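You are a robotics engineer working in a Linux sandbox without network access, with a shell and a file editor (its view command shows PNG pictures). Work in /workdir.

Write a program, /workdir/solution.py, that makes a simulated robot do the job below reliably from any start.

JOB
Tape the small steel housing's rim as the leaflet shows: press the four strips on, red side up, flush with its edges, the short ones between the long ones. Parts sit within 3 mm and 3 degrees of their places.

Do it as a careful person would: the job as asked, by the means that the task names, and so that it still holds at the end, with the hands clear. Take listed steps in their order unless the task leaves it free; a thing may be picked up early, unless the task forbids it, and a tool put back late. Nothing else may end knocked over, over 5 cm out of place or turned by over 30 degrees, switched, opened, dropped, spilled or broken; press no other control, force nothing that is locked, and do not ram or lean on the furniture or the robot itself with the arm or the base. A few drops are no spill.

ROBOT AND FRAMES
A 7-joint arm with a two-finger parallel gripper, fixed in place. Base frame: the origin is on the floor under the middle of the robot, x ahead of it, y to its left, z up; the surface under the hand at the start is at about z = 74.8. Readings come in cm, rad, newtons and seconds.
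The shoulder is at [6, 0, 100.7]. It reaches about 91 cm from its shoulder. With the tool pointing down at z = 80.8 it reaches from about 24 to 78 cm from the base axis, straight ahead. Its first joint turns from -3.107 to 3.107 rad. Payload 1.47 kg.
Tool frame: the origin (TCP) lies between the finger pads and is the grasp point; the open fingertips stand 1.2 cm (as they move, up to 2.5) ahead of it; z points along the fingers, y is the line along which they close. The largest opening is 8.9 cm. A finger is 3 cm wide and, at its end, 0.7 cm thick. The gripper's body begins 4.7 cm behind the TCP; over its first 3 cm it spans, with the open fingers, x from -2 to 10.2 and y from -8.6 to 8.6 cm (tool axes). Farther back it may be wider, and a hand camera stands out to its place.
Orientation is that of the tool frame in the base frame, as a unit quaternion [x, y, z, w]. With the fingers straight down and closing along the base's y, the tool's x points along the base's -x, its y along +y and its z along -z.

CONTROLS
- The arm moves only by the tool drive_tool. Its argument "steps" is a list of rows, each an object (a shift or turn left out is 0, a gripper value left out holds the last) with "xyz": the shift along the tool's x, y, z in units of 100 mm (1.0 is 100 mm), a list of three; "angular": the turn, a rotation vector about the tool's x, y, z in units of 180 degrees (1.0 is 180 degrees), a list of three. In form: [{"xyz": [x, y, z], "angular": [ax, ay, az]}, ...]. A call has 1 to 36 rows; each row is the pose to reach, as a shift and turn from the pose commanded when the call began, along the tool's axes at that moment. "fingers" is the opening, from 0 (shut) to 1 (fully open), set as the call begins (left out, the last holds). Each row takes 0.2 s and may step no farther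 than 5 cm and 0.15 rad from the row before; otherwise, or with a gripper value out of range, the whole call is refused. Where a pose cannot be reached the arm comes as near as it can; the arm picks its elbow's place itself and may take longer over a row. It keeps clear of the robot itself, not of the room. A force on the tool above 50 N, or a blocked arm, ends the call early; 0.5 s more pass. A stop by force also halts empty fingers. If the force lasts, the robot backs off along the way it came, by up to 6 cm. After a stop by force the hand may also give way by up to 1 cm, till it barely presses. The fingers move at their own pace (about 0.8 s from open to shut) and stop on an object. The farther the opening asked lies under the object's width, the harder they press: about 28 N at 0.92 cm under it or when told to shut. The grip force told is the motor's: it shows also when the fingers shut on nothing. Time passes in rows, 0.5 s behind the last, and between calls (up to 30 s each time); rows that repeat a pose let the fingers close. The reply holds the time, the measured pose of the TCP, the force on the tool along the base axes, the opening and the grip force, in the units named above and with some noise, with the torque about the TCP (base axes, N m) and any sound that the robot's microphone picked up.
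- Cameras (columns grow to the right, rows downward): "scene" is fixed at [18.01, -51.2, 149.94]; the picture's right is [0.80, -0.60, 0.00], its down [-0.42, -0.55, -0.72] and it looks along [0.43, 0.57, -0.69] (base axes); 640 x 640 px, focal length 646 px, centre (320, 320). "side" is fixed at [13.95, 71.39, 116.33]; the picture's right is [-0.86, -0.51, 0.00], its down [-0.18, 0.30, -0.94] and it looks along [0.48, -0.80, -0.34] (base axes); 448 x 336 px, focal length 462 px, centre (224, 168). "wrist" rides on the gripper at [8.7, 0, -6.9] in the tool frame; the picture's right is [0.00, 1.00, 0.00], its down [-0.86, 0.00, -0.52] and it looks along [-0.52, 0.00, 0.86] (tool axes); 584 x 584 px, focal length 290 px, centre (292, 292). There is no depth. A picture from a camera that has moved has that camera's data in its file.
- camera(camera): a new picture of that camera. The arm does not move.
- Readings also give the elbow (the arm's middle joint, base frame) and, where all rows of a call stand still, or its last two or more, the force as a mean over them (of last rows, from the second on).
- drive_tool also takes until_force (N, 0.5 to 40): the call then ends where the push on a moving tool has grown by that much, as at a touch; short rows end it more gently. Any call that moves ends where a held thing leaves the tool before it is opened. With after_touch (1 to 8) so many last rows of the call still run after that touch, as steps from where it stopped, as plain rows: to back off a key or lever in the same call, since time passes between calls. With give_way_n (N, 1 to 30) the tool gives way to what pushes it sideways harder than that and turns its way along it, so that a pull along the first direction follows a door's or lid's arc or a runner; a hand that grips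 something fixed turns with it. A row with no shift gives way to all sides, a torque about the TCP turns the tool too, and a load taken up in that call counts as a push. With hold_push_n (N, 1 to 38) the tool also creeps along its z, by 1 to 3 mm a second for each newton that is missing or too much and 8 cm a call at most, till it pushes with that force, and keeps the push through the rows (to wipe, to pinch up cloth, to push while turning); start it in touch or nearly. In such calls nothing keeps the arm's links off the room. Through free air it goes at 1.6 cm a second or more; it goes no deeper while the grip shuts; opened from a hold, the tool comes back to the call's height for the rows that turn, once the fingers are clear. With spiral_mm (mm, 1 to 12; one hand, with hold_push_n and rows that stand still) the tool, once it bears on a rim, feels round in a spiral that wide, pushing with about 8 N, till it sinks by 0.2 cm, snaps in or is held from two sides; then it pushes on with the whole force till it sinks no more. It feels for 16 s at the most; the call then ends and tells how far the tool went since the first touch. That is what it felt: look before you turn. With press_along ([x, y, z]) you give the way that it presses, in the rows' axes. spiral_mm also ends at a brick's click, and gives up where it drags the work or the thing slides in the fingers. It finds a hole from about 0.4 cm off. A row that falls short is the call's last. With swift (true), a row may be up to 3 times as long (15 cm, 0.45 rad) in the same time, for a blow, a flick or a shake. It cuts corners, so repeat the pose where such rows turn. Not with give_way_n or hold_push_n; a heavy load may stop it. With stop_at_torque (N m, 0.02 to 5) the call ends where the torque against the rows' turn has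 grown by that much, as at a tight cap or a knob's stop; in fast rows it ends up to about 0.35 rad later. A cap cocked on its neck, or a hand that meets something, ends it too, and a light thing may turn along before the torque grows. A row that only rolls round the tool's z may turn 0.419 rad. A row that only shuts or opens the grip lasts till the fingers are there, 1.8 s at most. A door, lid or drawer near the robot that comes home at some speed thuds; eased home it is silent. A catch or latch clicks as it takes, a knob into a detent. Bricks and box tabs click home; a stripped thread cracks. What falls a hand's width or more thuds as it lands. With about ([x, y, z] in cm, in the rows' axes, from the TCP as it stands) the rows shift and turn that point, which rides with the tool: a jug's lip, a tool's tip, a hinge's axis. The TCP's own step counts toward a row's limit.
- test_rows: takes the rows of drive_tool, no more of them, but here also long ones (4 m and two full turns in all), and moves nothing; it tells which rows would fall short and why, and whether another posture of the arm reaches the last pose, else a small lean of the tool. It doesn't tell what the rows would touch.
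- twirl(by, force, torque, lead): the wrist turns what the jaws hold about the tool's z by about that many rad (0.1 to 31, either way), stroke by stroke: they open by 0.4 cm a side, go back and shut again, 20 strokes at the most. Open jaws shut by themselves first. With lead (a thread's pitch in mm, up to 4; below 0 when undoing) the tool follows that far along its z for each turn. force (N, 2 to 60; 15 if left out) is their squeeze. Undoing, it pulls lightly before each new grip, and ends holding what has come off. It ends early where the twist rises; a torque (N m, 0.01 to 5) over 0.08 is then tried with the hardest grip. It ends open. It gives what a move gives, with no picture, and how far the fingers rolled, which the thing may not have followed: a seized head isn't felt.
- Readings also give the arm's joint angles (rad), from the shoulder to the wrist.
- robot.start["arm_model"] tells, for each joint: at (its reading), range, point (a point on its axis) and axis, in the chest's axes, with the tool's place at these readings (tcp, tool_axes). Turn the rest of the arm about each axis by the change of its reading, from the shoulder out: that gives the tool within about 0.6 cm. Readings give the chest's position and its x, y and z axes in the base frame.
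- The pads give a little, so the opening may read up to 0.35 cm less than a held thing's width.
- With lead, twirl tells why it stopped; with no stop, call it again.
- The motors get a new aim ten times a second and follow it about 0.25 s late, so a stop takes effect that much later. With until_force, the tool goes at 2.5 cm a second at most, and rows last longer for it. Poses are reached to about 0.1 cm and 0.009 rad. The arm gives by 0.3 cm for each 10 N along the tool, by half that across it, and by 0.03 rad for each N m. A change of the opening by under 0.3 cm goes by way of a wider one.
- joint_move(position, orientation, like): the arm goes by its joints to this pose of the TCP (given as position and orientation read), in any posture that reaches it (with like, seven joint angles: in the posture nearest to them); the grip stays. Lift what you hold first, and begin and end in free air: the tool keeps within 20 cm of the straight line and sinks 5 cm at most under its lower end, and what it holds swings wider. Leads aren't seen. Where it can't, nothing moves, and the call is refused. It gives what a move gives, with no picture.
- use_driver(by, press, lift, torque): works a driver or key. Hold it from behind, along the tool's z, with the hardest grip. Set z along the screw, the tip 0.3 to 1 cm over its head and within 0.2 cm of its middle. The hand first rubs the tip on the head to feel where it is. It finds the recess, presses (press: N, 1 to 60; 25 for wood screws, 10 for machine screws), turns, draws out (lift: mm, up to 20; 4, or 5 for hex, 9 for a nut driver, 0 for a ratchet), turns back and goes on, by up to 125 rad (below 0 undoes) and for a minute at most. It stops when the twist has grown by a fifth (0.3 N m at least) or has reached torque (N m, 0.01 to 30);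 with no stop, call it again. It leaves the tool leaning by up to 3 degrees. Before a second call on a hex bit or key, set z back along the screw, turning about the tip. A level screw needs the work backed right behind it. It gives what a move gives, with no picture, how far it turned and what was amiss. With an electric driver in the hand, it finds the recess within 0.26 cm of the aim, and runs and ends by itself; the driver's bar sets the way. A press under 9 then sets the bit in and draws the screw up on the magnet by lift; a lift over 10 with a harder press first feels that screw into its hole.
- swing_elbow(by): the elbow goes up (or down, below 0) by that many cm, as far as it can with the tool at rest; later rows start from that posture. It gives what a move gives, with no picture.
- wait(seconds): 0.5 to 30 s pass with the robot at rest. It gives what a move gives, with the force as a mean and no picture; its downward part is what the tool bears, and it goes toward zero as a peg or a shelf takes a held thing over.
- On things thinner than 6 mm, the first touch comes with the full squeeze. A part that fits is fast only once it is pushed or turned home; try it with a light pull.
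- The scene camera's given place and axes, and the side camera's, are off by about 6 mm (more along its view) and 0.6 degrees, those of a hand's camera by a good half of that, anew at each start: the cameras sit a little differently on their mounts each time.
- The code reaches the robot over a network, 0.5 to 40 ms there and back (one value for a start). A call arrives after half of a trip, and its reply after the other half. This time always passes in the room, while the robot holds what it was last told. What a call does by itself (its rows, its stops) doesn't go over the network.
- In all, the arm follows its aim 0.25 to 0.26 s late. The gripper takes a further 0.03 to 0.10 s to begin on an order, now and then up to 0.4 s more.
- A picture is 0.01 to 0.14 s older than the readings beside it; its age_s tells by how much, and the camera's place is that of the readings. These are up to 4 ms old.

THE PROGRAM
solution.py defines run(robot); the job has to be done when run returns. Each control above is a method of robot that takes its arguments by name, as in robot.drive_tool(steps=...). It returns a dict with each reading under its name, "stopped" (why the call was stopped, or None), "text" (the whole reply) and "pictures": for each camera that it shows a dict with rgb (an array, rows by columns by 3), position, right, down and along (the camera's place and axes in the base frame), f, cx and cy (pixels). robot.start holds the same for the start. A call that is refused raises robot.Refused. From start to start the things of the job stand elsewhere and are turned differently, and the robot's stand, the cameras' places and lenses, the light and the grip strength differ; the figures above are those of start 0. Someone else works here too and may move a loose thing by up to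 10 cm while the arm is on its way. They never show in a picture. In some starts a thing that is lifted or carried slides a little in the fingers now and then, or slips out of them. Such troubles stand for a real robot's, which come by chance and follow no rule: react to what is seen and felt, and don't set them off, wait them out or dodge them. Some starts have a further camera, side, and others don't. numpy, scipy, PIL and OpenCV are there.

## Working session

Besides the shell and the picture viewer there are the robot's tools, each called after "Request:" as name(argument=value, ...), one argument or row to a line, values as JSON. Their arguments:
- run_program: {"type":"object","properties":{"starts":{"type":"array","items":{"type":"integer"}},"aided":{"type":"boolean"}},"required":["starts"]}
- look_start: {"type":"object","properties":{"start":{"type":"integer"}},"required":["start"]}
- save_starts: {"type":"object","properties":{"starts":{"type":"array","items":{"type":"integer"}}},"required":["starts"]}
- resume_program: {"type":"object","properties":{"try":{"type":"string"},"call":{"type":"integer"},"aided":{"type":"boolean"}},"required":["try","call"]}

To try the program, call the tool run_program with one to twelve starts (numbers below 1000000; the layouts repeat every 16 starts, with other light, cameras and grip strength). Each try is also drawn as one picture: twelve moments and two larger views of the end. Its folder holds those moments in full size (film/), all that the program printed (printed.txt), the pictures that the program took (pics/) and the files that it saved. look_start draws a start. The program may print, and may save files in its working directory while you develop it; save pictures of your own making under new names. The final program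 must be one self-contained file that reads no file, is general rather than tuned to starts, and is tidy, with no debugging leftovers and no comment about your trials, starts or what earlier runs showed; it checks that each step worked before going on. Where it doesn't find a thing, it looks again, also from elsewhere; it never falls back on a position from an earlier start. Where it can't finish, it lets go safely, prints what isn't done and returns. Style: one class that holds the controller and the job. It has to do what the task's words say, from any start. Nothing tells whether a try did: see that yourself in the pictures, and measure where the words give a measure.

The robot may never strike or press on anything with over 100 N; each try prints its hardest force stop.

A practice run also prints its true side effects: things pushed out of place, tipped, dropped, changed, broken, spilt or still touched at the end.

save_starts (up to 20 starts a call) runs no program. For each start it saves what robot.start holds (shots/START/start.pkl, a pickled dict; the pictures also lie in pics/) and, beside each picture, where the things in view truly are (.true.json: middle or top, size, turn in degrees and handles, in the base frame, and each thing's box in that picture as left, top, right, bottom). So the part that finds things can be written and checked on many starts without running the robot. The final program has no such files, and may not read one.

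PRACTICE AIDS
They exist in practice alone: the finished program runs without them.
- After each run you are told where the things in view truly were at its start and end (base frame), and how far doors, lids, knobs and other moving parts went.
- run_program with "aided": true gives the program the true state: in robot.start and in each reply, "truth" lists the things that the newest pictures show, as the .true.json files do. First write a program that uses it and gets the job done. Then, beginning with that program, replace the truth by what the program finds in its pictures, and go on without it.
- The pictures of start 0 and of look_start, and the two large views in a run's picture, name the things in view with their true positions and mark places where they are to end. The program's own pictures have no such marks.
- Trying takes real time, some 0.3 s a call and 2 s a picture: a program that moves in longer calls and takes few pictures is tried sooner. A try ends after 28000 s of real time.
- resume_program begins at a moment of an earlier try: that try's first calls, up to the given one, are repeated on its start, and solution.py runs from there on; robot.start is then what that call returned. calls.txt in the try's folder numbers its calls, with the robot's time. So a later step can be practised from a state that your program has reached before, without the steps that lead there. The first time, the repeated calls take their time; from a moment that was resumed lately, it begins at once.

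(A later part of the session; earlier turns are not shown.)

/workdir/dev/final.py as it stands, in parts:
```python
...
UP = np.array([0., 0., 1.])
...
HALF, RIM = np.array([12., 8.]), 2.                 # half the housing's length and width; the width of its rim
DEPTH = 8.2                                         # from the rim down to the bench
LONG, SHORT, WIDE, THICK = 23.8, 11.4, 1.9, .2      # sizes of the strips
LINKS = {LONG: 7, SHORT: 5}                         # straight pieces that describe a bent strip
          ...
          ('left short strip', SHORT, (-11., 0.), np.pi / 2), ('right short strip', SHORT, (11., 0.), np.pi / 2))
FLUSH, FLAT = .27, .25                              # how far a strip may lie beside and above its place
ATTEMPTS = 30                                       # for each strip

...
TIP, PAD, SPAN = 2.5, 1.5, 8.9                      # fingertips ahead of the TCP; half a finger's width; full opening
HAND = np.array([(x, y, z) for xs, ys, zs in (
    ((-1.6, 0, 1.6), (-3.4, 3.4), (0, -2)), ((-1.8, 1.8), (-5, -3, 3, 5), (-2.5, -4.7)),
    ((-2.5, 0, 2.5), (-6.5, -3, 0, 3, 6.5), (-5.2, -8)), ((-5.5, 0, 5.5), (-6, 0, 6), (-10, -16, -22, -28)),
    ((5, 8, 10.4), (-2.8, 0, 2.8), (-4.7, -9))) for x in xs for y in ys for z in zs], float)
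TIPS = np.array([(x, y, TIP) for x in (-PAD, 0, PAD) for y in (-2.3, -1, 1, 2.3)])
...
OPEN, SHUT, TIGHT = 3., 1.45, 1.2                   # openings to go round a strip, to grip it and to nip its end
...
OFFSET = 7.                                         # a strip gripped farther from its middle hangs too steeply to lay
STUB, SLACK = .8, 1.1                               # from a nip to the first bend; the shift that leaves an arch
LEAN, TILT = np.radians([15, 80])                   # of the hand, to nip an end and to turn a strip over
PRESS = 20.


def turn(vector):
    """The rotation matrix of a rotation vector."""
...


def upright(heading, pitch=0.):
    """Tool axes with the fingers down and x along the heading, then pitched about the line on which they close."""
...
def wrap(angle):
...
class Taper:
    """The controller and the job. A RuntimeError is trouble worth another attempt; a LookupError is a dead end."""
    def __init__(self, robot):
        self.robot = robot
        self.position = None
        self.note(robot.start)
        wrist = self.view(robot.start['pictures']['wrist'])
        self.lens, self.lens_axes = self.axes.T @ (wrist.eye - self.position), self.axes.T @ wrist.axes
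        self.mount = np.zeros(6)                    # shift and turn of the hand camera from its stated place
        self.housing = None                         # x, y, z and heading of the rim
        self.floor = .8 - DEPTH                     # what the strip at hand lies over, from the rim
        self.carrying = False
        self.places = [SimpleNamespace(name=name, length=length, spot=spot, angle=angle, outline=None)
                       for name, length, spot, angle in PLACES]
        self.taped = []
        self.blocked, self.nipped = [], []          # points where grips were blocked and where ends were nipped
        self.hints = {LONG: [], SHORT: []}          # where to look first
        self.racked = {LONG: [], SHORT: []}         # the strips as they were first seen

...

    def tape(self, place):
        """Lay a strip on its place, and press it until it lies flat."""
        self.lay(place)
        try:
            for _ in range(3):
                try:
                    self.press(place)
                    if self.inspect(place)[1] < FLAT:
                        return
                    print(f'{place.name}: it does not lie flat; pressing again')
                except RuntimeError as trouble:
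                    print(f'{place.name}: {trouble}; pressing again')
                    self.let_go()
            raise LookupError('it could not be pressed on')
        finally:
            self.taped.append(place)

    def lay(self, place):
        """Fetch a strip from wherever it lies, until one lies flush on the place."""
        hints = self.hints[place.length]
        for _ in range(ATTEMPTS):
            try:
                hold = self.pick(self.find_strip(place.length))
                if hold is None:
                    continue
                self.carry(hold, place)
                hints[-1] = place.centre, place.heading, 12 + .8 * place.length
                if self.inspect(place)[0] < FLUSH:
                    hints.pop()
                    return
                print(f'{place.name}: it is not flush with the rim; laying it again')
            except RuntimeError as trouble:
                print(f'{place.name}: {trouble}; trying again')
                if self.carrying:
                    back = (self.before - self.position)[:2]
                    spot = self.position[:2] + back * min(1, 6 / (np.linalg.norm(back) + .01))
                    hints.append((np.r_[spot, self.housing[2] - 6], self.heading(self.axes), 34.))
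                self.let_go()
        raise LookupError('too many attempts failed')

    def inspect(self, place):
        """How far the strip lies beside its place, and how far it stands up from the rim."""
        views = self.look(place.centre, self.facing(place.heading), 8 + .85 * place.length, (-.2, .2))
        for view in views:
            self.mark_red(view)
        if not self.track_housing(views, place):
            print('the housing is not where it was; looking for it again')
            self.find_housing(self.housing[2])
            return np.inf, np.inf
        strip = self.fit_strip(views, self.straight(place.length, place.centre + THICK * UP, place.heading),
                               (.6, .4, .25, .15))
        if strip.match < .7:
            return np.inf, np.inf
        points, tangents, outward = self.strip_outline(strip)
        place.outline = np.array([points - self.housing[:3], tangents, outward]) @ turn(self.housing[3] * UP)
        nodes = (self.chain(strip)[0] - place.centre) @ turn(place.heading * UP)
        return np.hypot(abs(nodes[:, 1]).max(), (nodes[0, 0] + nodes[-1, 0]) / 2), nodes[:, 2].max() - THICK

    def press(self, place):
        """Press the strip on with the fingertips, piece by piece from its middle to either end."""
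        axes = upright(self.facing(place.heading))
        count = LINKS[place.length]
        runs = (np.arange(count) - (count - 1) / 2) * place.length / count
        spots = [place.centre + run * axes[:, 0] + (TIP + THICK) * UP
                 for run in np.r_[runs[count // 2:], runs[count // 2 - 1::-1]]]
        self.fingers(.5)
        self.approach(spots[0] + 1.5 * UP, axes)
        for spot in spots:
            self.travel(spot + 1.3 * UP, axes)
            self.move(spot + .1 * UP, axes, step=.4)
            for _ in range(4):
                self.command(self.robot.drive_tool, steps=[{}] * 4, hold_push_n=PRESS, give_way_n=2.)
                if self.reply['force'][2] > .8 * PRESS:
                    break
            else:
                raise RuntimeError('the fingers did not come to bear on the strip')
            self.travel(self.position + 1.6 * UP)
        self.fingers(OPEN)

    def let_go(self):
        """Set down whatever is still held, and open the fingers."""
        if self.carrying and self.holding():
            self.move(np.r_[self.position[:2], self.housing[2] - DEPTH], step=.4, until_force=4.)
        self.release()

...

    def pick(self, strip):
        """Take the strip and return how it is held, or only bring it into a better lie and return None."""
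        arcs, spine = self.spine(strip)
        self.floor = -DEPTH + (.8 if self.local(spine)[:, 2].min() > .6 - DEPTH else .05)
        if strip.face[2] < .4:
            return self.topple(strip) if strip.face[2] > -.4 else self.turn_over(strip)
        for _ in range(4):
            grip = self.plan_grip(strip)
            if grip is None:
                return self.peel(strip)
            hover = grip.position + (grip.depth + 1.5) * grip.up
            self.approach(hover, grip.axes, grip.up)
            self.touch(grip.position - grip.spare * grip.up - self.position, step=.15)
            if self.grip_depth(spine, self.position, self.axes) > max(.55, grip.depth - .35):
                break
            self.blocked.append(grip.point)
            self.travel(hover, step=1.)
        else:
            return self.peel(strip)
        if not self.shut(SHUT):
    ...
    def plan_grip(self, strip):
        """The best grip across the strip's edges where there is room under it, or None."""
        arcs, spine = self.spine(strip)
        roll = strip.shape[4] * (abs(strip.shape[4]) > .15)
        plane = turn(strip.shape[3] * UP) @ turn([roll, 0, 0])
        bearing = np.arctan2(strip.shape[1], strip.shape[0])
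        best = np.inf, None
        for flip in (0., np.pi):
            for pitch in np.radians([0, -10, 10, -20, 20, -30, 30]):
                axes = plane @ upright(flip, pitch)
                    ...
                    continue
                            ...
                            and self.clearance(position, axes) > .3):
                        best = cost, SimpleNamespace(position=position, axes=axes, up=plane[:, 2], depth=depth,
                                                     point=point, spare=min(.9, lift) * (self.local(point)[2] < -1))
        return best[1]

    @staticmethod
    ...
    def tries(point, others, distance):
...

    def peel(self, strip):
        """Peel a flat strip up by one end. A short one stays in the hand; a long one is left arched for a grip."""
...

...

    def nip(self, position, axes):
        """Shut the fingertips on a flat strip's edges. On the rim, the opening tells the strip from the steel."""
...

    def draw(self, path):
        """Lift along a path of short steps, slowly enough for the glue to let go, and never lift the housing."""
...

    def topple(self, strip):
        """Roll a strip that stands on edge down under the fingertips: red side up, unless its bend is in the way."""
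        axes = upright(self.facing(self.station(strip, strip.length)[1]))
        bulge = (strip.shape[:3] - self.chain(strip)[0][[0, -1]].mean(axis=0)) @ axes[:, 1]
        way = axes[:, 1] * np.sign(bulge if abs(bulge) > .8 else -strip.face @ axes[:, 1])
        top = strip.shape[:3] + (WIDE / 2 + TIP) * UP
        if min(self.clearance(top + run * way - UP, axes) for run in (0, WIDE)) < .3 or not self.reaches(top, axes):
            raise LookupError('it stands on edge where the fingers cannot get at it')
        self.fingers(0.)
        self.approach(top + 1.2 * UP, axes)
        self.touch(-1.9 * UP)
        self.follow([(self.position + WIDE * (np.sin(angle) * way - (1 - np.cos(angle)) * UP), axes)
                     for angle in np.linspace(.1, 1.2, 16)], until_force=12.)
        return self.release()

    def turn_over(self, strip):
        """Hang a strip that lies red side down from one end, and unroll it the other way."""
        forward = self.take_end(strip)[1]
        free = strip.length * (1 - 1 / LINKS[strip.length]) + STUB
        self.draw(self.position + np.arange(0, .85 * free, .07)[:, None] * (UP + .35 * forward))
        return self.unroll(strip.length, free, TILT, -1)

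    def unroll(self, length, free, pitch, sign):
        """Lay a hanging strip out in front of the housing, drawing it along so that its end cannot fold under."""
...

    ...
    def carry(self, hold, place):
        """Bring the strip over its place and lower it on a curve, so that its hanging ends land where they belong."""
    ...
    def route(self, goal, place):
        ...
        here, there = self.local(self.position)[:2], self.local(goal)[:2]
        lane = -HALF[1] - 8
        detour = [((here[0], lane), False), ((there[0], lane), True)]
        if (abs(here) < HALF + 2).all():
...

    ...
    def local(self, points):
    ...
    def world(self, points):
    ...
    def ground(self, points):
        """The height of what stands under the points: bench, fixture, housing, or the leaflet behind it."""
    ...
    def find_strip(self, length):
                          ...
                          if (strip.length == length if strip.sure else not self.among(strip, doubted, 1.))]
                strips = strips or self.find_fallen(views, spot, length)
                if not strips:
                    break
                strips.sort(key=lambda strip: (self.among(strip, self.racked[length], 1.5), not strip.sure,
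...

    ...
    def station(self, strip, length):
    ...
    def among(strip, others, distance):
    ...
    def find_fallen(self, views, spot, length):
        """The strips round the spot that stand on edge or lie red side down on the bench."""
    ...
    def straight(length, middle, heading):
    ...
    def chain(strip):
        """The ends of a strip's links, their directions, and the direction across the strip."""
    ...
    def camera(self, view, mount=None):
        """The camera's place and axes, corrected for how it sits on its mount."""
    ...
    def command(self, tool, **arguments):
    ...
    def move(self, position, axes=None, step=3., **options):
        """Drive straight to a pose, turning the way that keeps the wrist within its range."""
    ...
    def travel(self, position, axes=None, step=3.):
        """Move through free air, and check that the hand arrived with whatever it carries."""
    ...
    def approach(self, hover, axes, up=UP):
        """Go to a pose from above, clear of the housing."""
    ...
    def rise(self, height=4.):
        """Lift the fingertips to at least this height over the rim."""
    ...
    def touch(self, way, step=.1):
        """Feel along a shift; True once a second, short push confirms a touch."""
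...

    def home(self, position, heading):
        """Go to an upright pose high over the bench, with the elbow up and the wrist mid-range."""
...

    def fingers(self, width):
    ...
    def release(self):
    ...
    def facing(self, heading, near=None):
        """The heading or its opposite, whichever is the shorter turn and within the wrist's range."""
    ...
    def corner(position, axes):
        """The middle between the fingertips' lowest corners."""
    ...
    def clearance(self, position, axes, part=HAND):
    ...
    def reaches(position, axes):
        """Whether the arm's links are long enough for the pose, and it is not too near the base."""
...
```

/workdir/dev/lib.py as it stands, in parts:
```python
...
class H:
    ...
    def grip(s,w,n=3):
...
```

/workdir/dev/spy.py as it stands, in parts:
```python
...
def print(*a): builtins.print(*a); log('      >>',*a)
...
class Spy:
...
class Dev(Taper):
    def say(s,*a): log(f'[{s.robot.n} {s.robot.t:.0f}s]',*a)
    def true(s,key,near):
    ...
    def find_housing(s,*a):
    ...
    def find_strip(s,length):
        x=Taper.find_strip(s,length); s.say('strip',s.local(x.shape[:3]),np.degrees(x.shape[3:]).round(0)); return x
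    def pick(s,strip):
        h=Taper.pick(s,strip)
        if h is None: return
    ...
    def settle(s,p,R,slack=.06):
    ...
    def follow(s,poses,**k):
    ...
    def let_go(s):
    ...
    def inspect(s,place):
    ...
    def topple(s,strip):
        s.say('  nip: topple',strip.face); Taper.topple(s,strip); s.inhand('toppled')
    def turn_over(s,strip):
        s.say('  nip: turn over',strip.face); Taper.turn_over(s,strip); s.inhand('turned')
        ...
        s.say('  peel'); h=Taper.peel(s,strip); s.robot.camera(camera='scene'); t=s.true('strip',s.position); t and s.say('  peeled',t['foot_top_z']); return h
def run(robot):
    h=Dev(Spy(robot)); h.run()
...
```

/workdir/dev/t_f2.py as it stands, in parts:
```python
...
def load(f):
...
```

```bash
cd /workdir; python - <<'EOF'
s=open('dev/final_v2.py').read()
def rep(a,b,n=1):
    global s
    assert s.count(a)==n,(s.count(a),a)
    s=s.replace(a,b)
def between(a,b,new):
    global s
    i=s.index(a); j=s.index(b,i)
    s=s[:i]+new+s[j:]
rep("""FLUSH, FLAT = .27, .25                              # how far a strip may lie beside and above its place
""","""FLUSH = .27                                         # how far a strip may lie beside its place
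HUMP, FLAT = .55, .12                               # how far it may stand up when laid, and under the fingertips
""")
rep("""    ((-1.6, 0, 1.6), (-3.4, 3.4), (0, -2)), ((-1.8, 1.8), (-5, -3, 3, 5), (-2.5, -4.7)),
    ((-2.5, 0, 2.5), (-6.5, -3, 0, 3, 6.5), (-5.2, -8)), ((-5.5, 0, 5.5), (-6, 0, 6), (-10, -16, -22, -28)),
    ((5, 8, 10.4), (-2.8, 0, 2.8), (-4.7, -9))) for x in xs for y in ys for z in zs], float)""",
"""    ((-1.6, 0, 1.6), (-2.8, 2.8), (0, -1.4)), ((-1.8, 1.8), (-4.5, -3, 3, 4.5), (-2.8,)),
    ((-1.8, 1.8), (-6.7, 6.7), (-4.2,)), ((-2.5, 0, 2.5), (-6.5, -3, 0, 3, 6.5), (-5.2, -8)),
    ((-5.5, 0, 5.5), (-6, 0, 6), (-10, -16, -22, -28)), ((5, 8, 10.4), (-2.8, 0, 2.8), (-4.7, -9)))
    for x in xs for y in ys for z in zs], float)""")
rep("""LEAN, TILT = np.radians([15, 80])                   # of the hand, to nip an end and to turn a strip over
PRESS = 20.
""","""LEAN, TILT = np.radians([15, 77])                   # of the hand, to nip an end and to turn a strip over
PRESS, HARD = 20., 35.                              # to press a strip on, and to flatten a hump in it
""")
rep("""        self.blocked, self.nipped = [], []          # points where grips were blocked and where ends were nipped
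""","""        self.blocked, self.nipped = [], []          # points where grips were blocked and where ends were nipped
        self.given_up = []                          # strips that the fingers cannot get at
""")
between("    def tape(self, place):","    def inspect(self, place):",'''    def tape(self, place):
        """Lay a strip on its place, and press it until it lies flat."""
        self.lay(place)
        try:
            for _ in range(3):
                try:
                    felt = self.press(place)
                    if self.inspect(place)[1] < HUMP and felt < FLAT:
                        return
                    print(f'{place.name}: it does not lie flat; pressing again')
                except RuntimeError as trouble:
                    print(f'{place.name}: {trouble}; pressing again')
                    self.let_go()
            raise LookupError('it could not be pressed flat')
        finally:
            self.taped.append(place)

    def lay(self, place):
        """Fetch a strip from wherever it lies, until one lies flush on the place."""
        hints = self.hints[place.length]
        for _ in range(ATTEMPTS):
            try:
                strip = self.find_strip(place.length)
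                hold = self.pick(strip, place)
                if hold is not None:
                    self.carry(hold, place)
                elif not self.nearly_on(strip, place):
                    continue
                hints[-1] = place.centre, place.heading, 12 + .8 * place.length
                beside, above = self.inspect(place)
                if beside < FLUSH and above < HUMP:
                    hints.pop()
                    return
                print(f'{place.name}: it is not flush with the rim; laying it again')
            except RuntimeError as trouble:
                print(f'{place.name}: {trouble}; trying again')
                if self.carrying:
                    back = (self.before - self.position)[:2]
                    spot = self.position[:2] + back * min(1, 6 / (np.linalg.norm(back) + .01))
                    hints.append((np.r_[spot, self.housing[2] - 6], self.heading(self.axes), 34.))
                self.let_go()
        raise LookupError('too many attempts failed')

    def nearly_on(self, strip, place):
        """Whether a long strip lies red side up along its place, so that it only has to be shifted."""
        nodes = (self.chain(strip)[0] - place.centre) @ turn(place.heading * UP)
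        return (strip.length == LONG and strip.face[2] > .9 and abs(nodes[:, 0].mean()) < 3.5
                and abs(nodes[:, 1]).max() < 1.2 and nodes[1:-1, 2].min() > -.5)

''')
rep('''"""How far the strip lies beside its place, and how far it stands up from the rim."""''','''"""How far the strip lies beside its place, and how far a hump or an end of it stands up."""''')
rep("""        return np.hypot(abs(nodes[:, 1]).max(), (nodes[0, 0] + nodes[-1, 0]) / 2), nodes[:, 2].max() - THICK
""","""        links = (nodes[:-1] + nodes[1:]) / 2
        return np.hypot(abs(links[:, 1]).max(), links[:, 0].mean()), nodes[:, 2].max() - np.median(nodes[:, 2])
""")
between("    def press(self, place):","    def let_go(self):",'''    def press(self, place):
        """Press the strip on with the fingertips, piece by piece from its middle; return how uneven it feels."""
        axes = upright(self.facing(place.heading))
        count = LINKS[place.length]
        runs = (np.arange(count) - (count - 1) / 2) * place.length / count
        spots = [place.centre + run * axes[:, 0] + (TIP + THICK) * UP
                 for run in np.r_[runs[count // 2:], runs[count // 2 - 1::-1]]]
        heights = []
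        self.fingers(.5)
        self.approach(spots[0] + 1.5 * UP, axes)
        for spot in spots:
            self.travel(spot + 1.3 * UP, axes)
            self.move(spot + .1 * UP, axes, step=.4)
            self.bear(PRESS)
            if self.position[2] > spot[2] + FLAT:
                self.bear(HARD)
            heights.append(self.position[2])
            self.travel(self.position + 1.6 * UP)
        self.fingers(OPEN)
        return max(heights) - np.median(heights)

''')
rep("""step=.4, until_force=4.)""","""step=.25, until_force=4.)""")
rep("    def pick(self, strip):","    def pick(self, strip, place):")
rep("""            return self.topple(strip) if strip.face[2] > -.4 else self.turn_over(strip)
""","""            return self.topple(strip) if strip.face[2] > -.4 else self.peel(strip, place)
""")
rep("""            if grip is None:
                return self.peel(strip)
""","""            if grip is None or (abs(grip.arc) > OFFSET - .3 and self.nearly_on(strip, place)):
                return self.peel(strip, place)
""")
rep("""        else:
            return self.peel(strip)
""","""        else:
            return self.peel(strip, place)
""")
rep("""                        best = cost, SimpleNamespace(position=position, axes=axes, up=plane[:, 2], depth=depth,
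                                                     point=point, spare=min(.9, lift) * (self.local(point)[2] < -1))
""","""                        best = cost, SimpleNamespace(
                            position=position, axes=axes, up=plane[:, 2], depth=depth, arc=arc, point=point,
                            spare=min(.9, lift) * (self.local(point)[2] < -1))
""")
between("    def peel(self, strip):","    def nip(self, position, axes):",'''    def peel(self, strip, place):
        """Peel a flat strip up by one end. A short one stays in the hand; a long one is set down in a better lie."""
        nip = self.plan_nip(strip)
        self.nipped.append(nip.joint)
        if not self.nip(nip.position, nip.axes):
            raise RuntimeError('the fingers did not catch the strip')
        self.carrying = True
        start = self.position, self.axes
        path = self.peel_path(strip.length, nip.forward, .85 * nip.free if nip.whole else .37 * strip.length)
        self.draw(self.position + path)
        if nip.whole:
            flipped = strip.face[2] < 0
            return self.unroll(strip.length, nip.free, -nip.sign * (nip.lean + TILT * flipped),
                               nip.sign if flipped else -nip.sign)
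        if strip.length == SHORT:
            along, runs = upright(self.heading(nip.axes))[:, 0], np.array([-.3, .3])
            arc = (start[0] - nip.position - (nip.free - SHORT / 2) * nip.forward) @ along
            points = self.corner(np.zeros(3), nip.axes) + THICK * UP + runs[:, None] * along
            return SimpleNamespace(points=points @ nip.axes, arcs=arc + runs, length=SHORT, droop=0.)
        if self.nearly_on(strip, place):
            twist = turn(wrap(2 * (place.heading - strip.shape[3])) / 2 * UP)
            goal = np.r_[(place.centre + twist @ (start[0] - strip.shape[:3]))[:2], start[0][2] + .15]
            self.follow([(goal + twist @ step, twist @ start[1]) for step in path[::6][::-1]])
            self.settle(goal, twist @ start[1])
        else:
            self.follow(self.arch_poses(*start, nip.forward))
            self.touch(-.6 * UP)
        return self.release()

    @staticmethod
    def peel_path(length, forward, height):
        """Short steps of a nipped end, up and inward, so that the strip is neither stretched nor pushed."""
        heights, radius = np.arange(0, height, .06)[:, None], .7 * length / LINKS[length]
        return heights * UP + .6 * (np.hypot(heights, radius) - radius) * forward

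    def arch_poses(self, position, axes, forward):
        """Poses that tilt a peeled end and set it down short of where it lay, so that the strip stands in an arch."""
        joint = self.corner(position, axes) + STUB * forward
        peak = self.peel_path(LONG, forward, .37 * LONG)[-1]
        run, height = peak @ forward, peak[2]
        steps = np.array([(run, height, 0), (run + .1, .9 * height, .65), (.7 * SLACK + .3 * run, .45 * height, .6),
                          (SLACK, .25, 0)])
        poses = []
        for before, after, count in zip(steps, steps[1:], (6, 3, 6)):
            for run, height, tilt in np.linspace(before, after, count + 1)[1:]:
                swing = turn(tilt * np.cross(forward, UP))
                poses.append((joint + run * forward + height * UP + swing @ (position - joint), swing @ axes))
        return poses

    def plan_nip(self, strip):
        """The end with the most room; an end that was nipped before counts as worse.

        A strip is taken up whole if it has to be turned over, or if the hand has to lean away from the housing.
        """
        nodes, links, _ = self.chain(strip)
        link, flipped = strip.length / len(links), strip.face[2] < 0
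        styles = [(-1, .05, STUB)] if flipped else [(-1, LEAN, STUB), (1, LEAN, STUB)]
        styles += [(1, lean, link - 1) for lean in (-.3, -.6, -.95)]
        cramped = strip.length == LONG and max(
            self.clearance(strip.shape[:3] + TIP * UP, upright(strip.shape[3] + flip)) for flip in (0, np.pi)) < .2
        best = np.inf, None
        for joint, inward in ((nodes[1], links[0]), (nodes[-2], -links[-1])):
            forward = upright(strip.shape[3])[:, 0]
            forward = forward * np.sign(forward @ inward)
            for sign, lean, stub in styles:
                whole = flipped or cramped or lean < 0
                heading = np.arctan2(sign * forward[1], sign * forward[0])
                axes = upright(heading, -sign * lean)
                position = joint - stub * inward - THICK * UP - self.corner(np.zeros(3), axes)
                poses = [(position + step, axes) for step in self.peel_path(strip.length, forward, 9.)[::15]]
                if strip.length == LONG and not whole:
                    poses += self.arch_poses(position, axes, forward)
                room = min(self.clearance(*pose) for pose in poses)
                cost = (2 * abs(inward[2]) + max(0, 1.5 - room) + .1 * self.swing(axes) + 10 * (lean < 0) + abs(lean)
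                        + 6 * (abs(heading - np.arctan2(joint[1], joint[0])) > 2.5)
                        + 6 * (self.clearance(position, axes, TIPS) < -.5) + 3 * self.tries(joint, self.nipped, 3.) % 9)
                if cost < best[0] and room > .2 and all(self.reaches(*pose) for pose in poses):
                    best = cost, SimpleNamespace(position=position, axes=axes, forward=forward, joint=joint, sign=sign,
                                                 lean=lean, whole=whole, free=strip.length - link + stub)
        if best[1] is None:
            self.give_up(strip)
        return best[1]

    def give_up(self, strip):
        self.given_up.append(strip)
        raise LookupError('it lies where the fingers cannot get at it')

''')
between("    def topple(self, strip):","    def unroll(self",'''    def topple(self, strip):
        """Roll a strip that stands on edge down under the fingertips: red side up, unless its bend is in the way."""
        heading = self.facing(self.station(strip, strip.length)[1])
        across = upright(heading)[:, 1]
        bulge = (strip.shape[:3] - self.chain(strip)[0][[0, -1]].mean(axis=0)) @ across
        way = across * np.sign(bulge if abs(bulge) > .8 else -strip.face @ across)
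        top = strip.shape[:3] + (WIDE / 2 + TIP) * UP
        for axes in (upright(heading + swing) for swing in (0, np.pi / 2, -np.pi / 2)):
            if min(self.clearance(top + run * way - UP, axes) for run in (0, WIDE)) > .3 and self.reaches(top, axes):
                break
        else:
            self.give_up(strip)
        self.fingers(0.)
        self.approach(top + 1.2 * UP, axes)
        self.touch(-1.9 * UP)
        self.follow([(self.position + WIDE * (np.sin(angle) * way - (1 - np.cos(angle)) * UP), axes)
                     for angle in np.linspace(.1, 1.2, 16)], until_force=12.)
        return self.release()

''')
rep("        lane = -HALF[1] - 8\n","        lane = -HALF[1] - 10\n")
rep("""                strips = strips or self.find_fallen(views, spot, length)
                if not strips:
""","""                strips = [strip for strip in strips or self.find_fallen(views, spot, length)
                          if not self.among(strip, self.given_up, 1.5)]
                if not strips:
""")
rep('''    def home(self, position, heading):''','''    def bear(self, force):
        """Push down on what is under the fingertips."""
        for _ in range(4):
            self.command(self.robot.drive_tool, steps=[{}] * 4, hold_push_n=force, give_way_n=2.)
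            if self.reply['force'][2] > .8 * force:
                return
        raise RuntimeError('the fingers did not come to bear on the strip')

    def home(self, position, heading):''')
open('dev/final.py','w').write(s)
d=open('dev/spy.py').read()
d=d.replace("""    def pick(s,strip):
        h=Taper.pick(s,strip)""","""    def pick(s,strip,place=None):
        h=Taper.pick(s,strip,place or s.places[0])""")
i=d.index("    def turn_over(s,strip):"); j=d.index("def run(robot)")
d=d[:i]+'''    def plan_nip(s,strip):
        n=Taper.plan_nip(s,strip); s.say('  plan nip',s.local(n.joint),'sign',n.sign,'lean',round(n.lean,2),'WHOLE' if n.whole else '','turn over' if strip.face[2]<0 else ''); return n
    def press(s,place):
        r=Taper.press(s,place); s.say('  felt',round(r,2)); return r
    def peel(s,strip,place):
        s.say('  peel','SHIFT' if s.nearly_on(strip,place) else ''); h=Taper.peel(s,strip,place); s.robot.camera(camera='scene'); t=s.true('strip',s.position); t and s.say('  peeled',s.local(np.array(t['centre'])),t['yaw'],t['foot_top_z']); return h
'''+d[j:]
open('dev/spy.py','w').write(d)
EOF
cat > dev/t_n.py <<'EOF'
import sys; sys.path.insert(0,'dev')
from final import *
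h=Taper.__new__(Taper); h.housing=np.array([60.,-5,82.2,-np.pi/2]); h.floor=.05-DEPTH; h.nipped=[]; h.given_up=[]; h.axes=upright(np.pi/2)
for L,face in ((LONG,1),(LONG,-1),(SHORT,1)):
  for ang in (0,.3):
    print(L,face,ang)
    for y in (-18,-16,-15,-14,-13,-12.2,12.2):
        row=''
        for x in range(-20,21,2):
            st=h.straight(L,h.world([x,y,.2-DEPTH]),h.housing[3]+ang); st.face=face*UP
            if (h.ground(h.chain(st)[0])>h.housing[2]-DEPTH+.3).any(): row+='  # '; continue
            try: n=h.plan_nip(st); row+='%3d%s'%(np.degrees(n.lean),'w' if n.whole else ' ')
            except LookupError: row+='  . '
        print('%6.1f'%y,row)
EOF
python dev/t_n.py; awk 'length>120' dev/final.py
```

```text
23.8 1 0
 -18.0  14  14  14  14  14  14  14  14  14  14  14  14  14  14  14  14  14  14  14  14  14 
 -16.0  14  14  14  14  14  14  14  14  14  14  14  14  14  14  14  14  14  14  14  14  14 
 -15.0  14  14  14  14w 14w 14w 14w 14w-17w-34w-54w-34w-17w 14w 14w 14w 14w 14  14  14  14 
 -14.0  14  14  14  14w 14w 14w 14w-17w-17w-34w-54w-34w-17w-17w 14w 14w 14w 14w 14  14  14 
 -13.0  14  14  14  14w 14w 14w 14w-17w-34w-54w  . -54w-34w-17w 14w 14w 14w 14w 14  14  14 
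 -12.2  14  14  14  14w 14w 14w 14w-17w-34w-54w  . -54w-34w-17w 14w 14w 14w 14w 14  14  14 
  12.2   .   .   .   .   .   .   .   .   .   .   .   .   .   .   .   .   .   .   .   .   . 
23.8 1 0.3
 -18.0  14  14  14  14  14  14  14  14  14  14  14  14  14  14  14  14  14  14  14  14  14 
 -16.0  14  14  14  14  14  14  14  14  14  14  14  14  14  14  14  14  14  14  14  14  14 
 -15.0  14  14  14  14  14w 14w 14w 14w 14w 14w 14w 14w 14w 14w 14w 14w 14w 14  14  14  14 
 -14.0   #   #   #   #   #   #   #   #   #   #   #   #  14w 14w 14w 14w 14w 14w 14  14  14 
 -13.0   #   #   #   #   #   #   #   #   #   #   #   #   #   #  14w 14w 14w 14w 14w 14  14 
 -12.2   #   #   #   #   #   #   #   #   #   #   #   #   #   #   #  14w 14w 14w 14w 14  14 
  12.2   #   #   #   #   #   #   #   #   #   #   #   #   #   #   #   #   #   #   #   #   # 
23.8 -1 0
 -18.0   2w  2w  2w  2w  2w  2w  2w  2w  2w  2w  2w  2w  2w  2w  2w  2w  2w  2w  2w  2w  2w
 -16.0   2w  2w  2w  2w  2w  2w  2w  2w  2w  2w  2w  2w  2w  2w  2w  2w  2w  2w  2w  2w  2w
 -15.0   2w  2w  2w  2w  2w  2w  2w  2w  2w-34w-54w-34w  2w  2w  2w  2w  2w  2w  2w  2w  2w
 -14.0   2w  2w  2w  2w  2w  2w  2w  2w-17w-34w-54w-34w-17w  2w  2w  2w  2w  2w  2w  2w  2w
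 -13.0   2w  2w  2w  2w  2w  2w  2w  2w-34w-54w  . -54w-34w  2w  2w  2w  2w  2w  2w  2w  2w
 -12.2   2w  2w  2w  2w  2w  2w  2w  2w-34w-54w  . -54w-34w  2w  2w  2w  2w  2w  2w  2w  2w
  12.2   .   .   .   .   .   .   .   .   .   .   .   .   .   .   .   .   .   .   .   .   . 
23.8 -1 0.3
 -18.0   2w  2w  2w  2w  2w  2w  2w  2w  2w  2w  2w  2w  2w  2w  2w  2w  2w  2w  2w  2w  2w
 -16.0   2w  2w  2w  2w  2w  2w  2w  2w  2w  2w  2w  2w  2w  2w  2w  2w  2w  2w  2w  2w  2w
 -15.0   2w  2w  2w  2w  2w  2w  2w  2w  2w  2w  2w  2w  2w  2w  2w  2w  2w  2w  2w  2w  2w
 -14.0   #   #   #   #   #   #   #   #   #   #   #   #   2w  2w  2w  2w  2w  2w  2w  2w  2w
 -13.0   #   #   #   #   #   #   #   #   #   #   #   #   #   #   2w  2w  2w  2w  2w  2w  2w
 -12.2   #   #   #   #   #   #   #   #   #   #   #   #   #   #   #   2w  2w  2w  2w  2w  2w
  12.2   #   #   #   #   #   #   #   #   #   #   #   #   #   #   #   #   #   #   #   #   # 
11.4 1 0
 -18.0  14  14  14  14  14  14  14  14  14  14  14  14  14  14  14  14  14  14  14  14  14 
 -16.0  14  14  14  14  14  14  14  14  14  14  14  14  14  14  14  14  14  14  14  14  14 
 -15.0  14  14  14  14  14 -17w-34w-54w  .   .   .   .   . -54w-34w-17w 14  14  14  14  14 
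 -14.0  14  14  14  14  14 -17w-34w-54w  .   .   .   .   . -54w-34w-17w 14  14  14  14  14 
 -13.0  14  14  14  14  14 -17w-34w  .   .   .   .   .   .   . -34w-17w 14  14  14  14  14 
 -12.2  14  14  14  14  14 -34w-34w  .   .   .   .   .   .   . -34w-34w 14  14  14  14  14 
  12.2   .   .   .   .   .   .   .   .   .   .   .   .   .   .   .   .   .   .   .   .   . 
11.4 1 0.3
 -18.0  14  14  14  14  14  14  14  14  14  14  14  14  14  14  14  14  14  14  14  14  14 
 -16.0  14  14  14  14  14  14  14  14  14  14  14  14  14  14  14  14  14  14  14  14  14 
 -15.0  14  14  14  14  14  14  14  14  14  14  14  14  14  14  14  14  14  14  14  14  14 
 -14.0  14  14  14  14  14  14 -17w-17w-17w-17w-17w-17w-17w-17w-17w-17w-17w 14  14  14  14 
 -13.0  14  14  14  14  14  14 -17w-34w-54w-54w-54w-54w-54w-54w-54w-54w-34w 14  14  14  14 
 -12.2   #   #   #   #   #   #   #   #   #   #   #   #   #   #   # -34w-34w 14  14  14  14 
  12.2   #   #   #   #   #   #   #   #   #   #   #   #   #   #   #   #   #   #   #   #   # 
```

```bash
cd /workdir; python - <<'EOF'
import json,glob,numpy as np
seen=0
for d in sorted(glob.glob('shots/*'),key=lambda x:int(x.split('/')[1])):
    T={}
    for f in glob.glob(d+'/**/*.true.json',recursive=True):
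        j=json.load(open(f)); j=j if isinstance(j,list) else j.get('things',j.get('truth'))
        for t in j: T[t['name']]=t
    l=[t for n,t in T.items() if 'leaflet' in n]; h=[t for n,t in T.items() if 'housing' in n]
    if l and h:
        print(d,np.round(np.array(l[0]['centre'])-h[0]['centre'],1),{k:v for k,v in l[0].items() if k not in('name','centre','box','picture_box')})
    else: print(d,list(T))
EOF
grep -h "leaflet" runs/085_*/printed.txt | head -3
```

```text
shots/0 ['long foam tape strip', 'short foam tape strip', 'small steel housing']
shots/1 ['long foam tape strip', 'short foam tape strip']
shots/2 ['long foam tape strip', 'short foam tape strip', 'small steel housing']
shots/3 ['long foam tape strip', 'short foam tape strip', 'small steel housing']
shots/4 ['long foam tape strip', 'short foam tape strip', 'small steel housing']
shots/5 ['long foam tape strip', 'short foam tape strip', 'small steel housing']
shots/6 ['long foam tape strip', 'short foam tape strip', 'small steel housing']
shots/7 [31.7 -7.5  8.6] {'size': [42.0, 19.3, 26.5], 'yaw': -93.0, 'tilt': 0, 'foot_top_z': [74.0, 100.5]}
shots/8 ['long foam tape strip', 'short foam tape strip', 'small steel housing']
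shots/9 ['long foam tape strip', 'short foam tape strip', 'small steel housing']
shots/10 ['long foam tape strip', 'short foam tape strip']
shots/11 ['long foam tape strip', 'short foam tape strip', 'small steel housing']
shots/12 ['long foam tape strip', 'short foam tape strip', 'small steel housing']
shots/13 ['long foam tape strip', 'short foam tape strip', 'small steel housing']
shots/14 ['long foam tape strip', 'short foam tape strip', 'small steel housing']
shots/15 ['long foam tape strip', 'short foam tape strip', 'small steel housing']
```

View /workdir/start0/pics/000_side.png

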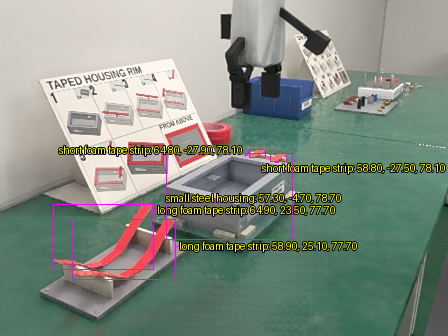

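```bash
cd /workdir; cat > dev/x19.py <<'EOF'

LIMIT=1000
def run(robot):
    h=Dev(Spy(robot)); h.fingers(OPEN); h.find_housing()
    rng=np.random.default_rng(int(abs(h.mount[0])*1e5))
    place=h.places[0]
    h.pick(h.find_strip(LONG)); h.rise(14); A=upright(h.facing(h.housing[3]))
    x,y=rng.uniform(-5,5),rng.uniform(-14.5,-12.6)
    h.travel(h.world([-30,y,14+TIP]),A); h.travel(h.world([x,y,14+TIP]),A); h.travel(h.world([x,y,-3.5+TIP]),A,step=1.); h.release()
    h.hints[LONG][-1]=h.world([x,y,-6]),h.housing[3],31.; h.say('RESULT wall',x,y)
    try: h.lay(place); h.taped.append(place); h.say('RESULT wall done')
    except LookupError as e: h.say('RESULT',e); h.let_go(); place=h.places[0]
    else: place=h.places[1]
    hold=h.pick(h.find_strip(LONG)); off=[rng.choice([-1,1])*rng.uniform(.35,1.2),rng.uniform(-.35,.35),0]
    false=SimpleNamespace(**vars(place)); false.centre=place.centre+turn(place.heading*UP)@off; false.heading+=rng.uniform(-.02,.02)
    h.carry(hold,false); h.hints[LONG][-1]=place.centre,place.heading,31.; h.say('RESULT off',off); h.inspect(place)
    h.lay(place); h.say('RESULT shift done')
EOF
cat dev/final.py dev/spy.py dev/x19.py > solution.py
```

```text
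(no output)
```

Request:
run_program(
  starts=[102,106,107,109,110,111],
  aided=true,
)

```text
start 102: the program ran to its end; ended at 1023 s after 443 calls; force stops 0; side effects: none; picture: runs/090_start102/film.png
truly, at the start (base frame, cm): long foam tape strip middle [58.9, 20.1, 77.7], turned -90.0 degrees; long foam tape strip middle [64.9, 18.5, 77.7], turned -90.0 degrees; short foam tape strip middle [58.8, -32.5, 78.1], turned -91.0 degrees; short foam tape strip middle [64.8, -32.9, 78.1], turned -88.0 degrees; small steel housing middle [57.3, -9.7, 78.7], turned -90.0 degrees
truly, at the end (base frame, cm): long foam tape strip middle [50.3, -9.4, 82.4], turned -90.0 degrees; long foam tape strip middle [64.3, -9.6, 82.3], turned -90.0 degrees; short foam tape strip middle [58.8, -32.5, 78.1], turned -91.0 degrees; short foam tape strip middle [64.8, -32.9, 78.1], turned -88.0 degrees; small steel housing middle [57.3, -9.6, 78.7], turned -90.0 degrees; taping leaflet middle [84.1, 0.9, 87.3], turned -84.0 degrees
near long strip: the strip does not come off; trying again
far long strip: the strip slipped out of the fingers; trying again
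far long strip: it is not flush with the rim; laying it again

start 106: the program ran to its end; ended at 218 s after 124 calls; force stops 0; side effects: none; picture: runs/090_start106/film.png
truly, at the start (base frame, cm): long foam tape strip middle [63.9, 30.1, 77.7], turned -90.0 degrees; long foam tape strip middle [69.9, 28.5, 77.7], turned -90.0 degrees; short foam tape strip middle [63.8, -22.5, 78.1], turned -91.0 degrees; short foam tape strip middle [69.8, -22.9, 78.1], turned -88.0 degrees; small steel housing middle [62.3, 0.3, 78.7], turned -90.0 degrees
truly, at the end (base frame, cm): long foam tape strip middle [49.7, -1.0, 74.1], turned -90.0 degrees; long foam tape strip middle [55.4, 0.3, 82.3], turned -90.0 degrees; short foam tape strip middle [63.8, -22.5, 78.1], turned -91.0 degrees; short foam tape strip middle [69.8, -22.9, 78.1], turned -88.0 degrees; small steel housing middle [62.2, 0.3, 78.7], turned -90.0 degrees; taping leaflet middle [89.2, 2.5, 87.3], turned -103.0 degrees

start 107: the program ran to its end; ended at 800 s after 353 calls; force stops 0; side effects: none; picture: runs/090_start107/film.png
truly, at the start (base frame, cm): long foam tape strip middle [58.9, 30.1, 77.7], turned -90.0 degrees; long foam tape strip middle [64.9, 28.5, 77.7], turned -90.0 degrees; short foam tape strip middle [58.8, -22.5, 78.1], turned -91.0 degrees; short foam tape strip middle [64.8, -22.9, 78.1], turned -88.0 degrees; small steel housing middle [57.3, 0.3, 78.7], turned -90.0 degrees
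truly, at the end (base frame, cm): long foam tape strip middle [50.3, 0.2, 82.3], turned -90.0 degrees; long foam tape strip middle [64.3, 0.2, 82.4], turned -90.0 degrees; short foam tape strip middle [58.8, -22.5, 78.1], turned -91.0 degrees; short foam tape strip middle [64.8, -22.9, 78.1], turned -88.0 degrees; taping leaflet middle [84.3, -0.8, 87.3], turned -97.0 degrees; small steel housing middle [57.3, 0.2, 78.7], turned -90.0 degrees
far long strip: it is not flush with the rim; laying it again
far long strip: the hand met something on its way; trying again
far long strip: the strip slipped out of the fingers; trying again
far long strip: it is not flush with the rim; laying it again

start 109: the program ran to its end; ended at 793 s after 380 calls; force stops 0; side effects: none; picture: runs/090_start109/film.png
truly, at the start (base frame, cm): long foam tape strip middle [58.9, 30.1, 77.7], turned -90.0 degrees; long foam tape strip middle [64.9, 28.5, 77.7], turned -90.0 degrees; short foam tape strip middle [58.8, -22.5, 78.1], turned -91.0 degrees; short foam tape strip middle [64.8, -22.9, 78.1], turned -88.0 degrees; small steel housing middle [57.3, 0.3, 78.7], turned -90.0 degrees
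truly, at the end (base frame, cm): long foam tape strip middle [50.3, 0.3, 82.3], turned -89.0 degrees; long foam tape strip middle [64.2, 0.4, 82.3], turned -90.0 degrees; short foam tape strip middle [58.8, -22.5, 78.1], turned -91.0 degrees; short foam tape strip middle [64.8, -22.9, 78.1], turned -88.0 degrees; taping leaflet middle [85.5, 7.8, 87.3], turned -99.0 degrees; small steel housing middle [57.3, 0.3, 78.7], turned -90.0 degrees
near long strip: it is not flush with the rim; laying it again
far long strip: the hand met something on its way; trying again
far long strip: the strip slipped out of the fingers; trying again
far long strip: it is not flush with the rim; laying it again
far long strip: the strip does not come off; trying again
far long strip: the strip slipped out of the fingers; trying again

start 110: the program ran to its end; ended at 544 s after 261 calls; force stops 0; side effects: none; picture: runs/090_start110/film.png
truly, at the start (base frame, cm): long foam tape strip middle [63.9, 30.1, 77.7], turned -90.0 degrees; long foam tape strip middle [69.9, 28.5, 77.7], turned -90.0 degrees; short foam tape strip middle [63.8, -22.5, 78.1], turned -91.0 degrees; short foam tape strip middle [69.8, -22.9, 78.1], turned -88.0 degrees; small steel housing middle [62.3, 0.3, 78.7], turned -90.0 degrees
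truly, at the end (base frame, cm): long foam tape strip middle [55.4, 0.3, 82.5], turned -90.0 degrees; long foam tape strip middle [69.4, 0.3, 82.3], turned -90.0 degrees; short foam tape strip middle [63.8, -22.5, 78.1], turned -91.0 degrees; short foam tape strip middle [69.8, -22.9, 78.1], turned -88.0 degrees; taping leaflet middle [84.8, -6.9, 87.3], turned -89.0 degrees; small steel housing middle [62.3, 0.3, 78.7], turned -90.0 degrees
near long strip: the strip slipped out of the fingers; trying again
near long strip: it is not flush with the rim; laying it again

start 111: the program ran to its end; ended at 989 s after 425 calls; force stops 0; side effects: none; picture: runs/090_start111/film.png
truly, at the start (base frame, cm): long foam tape strip middle [58.9, 30.1, 77.7], turned -90.0 degrees; long foam tape strip middle [64.9, 28.5, 77.7], turned -90.0 degrees; short foam tape strip middle [58.8, -22.5, 78.1], turned -91.0 degrees; short foam tape strip middle [64.8, -22.9, 78.1], turned -89.0 degrees
truly, at the end (base frame, cm): long foam tape strip middle [50.4, 0.3, 82.6], turned -90.0 degrees; long foam tape strip middle [64.3, 0.5, 82.3], turned -90.0 degrees; short foam tape strip middle [58.8, -22.5, 78.1], turned -91.0 degrees; short foam tape strip middle [64.8, -22.9, 78.1], turned -89.0 degrees; small steel housing middle [57.3, 0.3, 78.7], turned -90.0 degrees; taping leaflet middle [89.6, -9.4, 87.3], turned -91.0 degrees
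```

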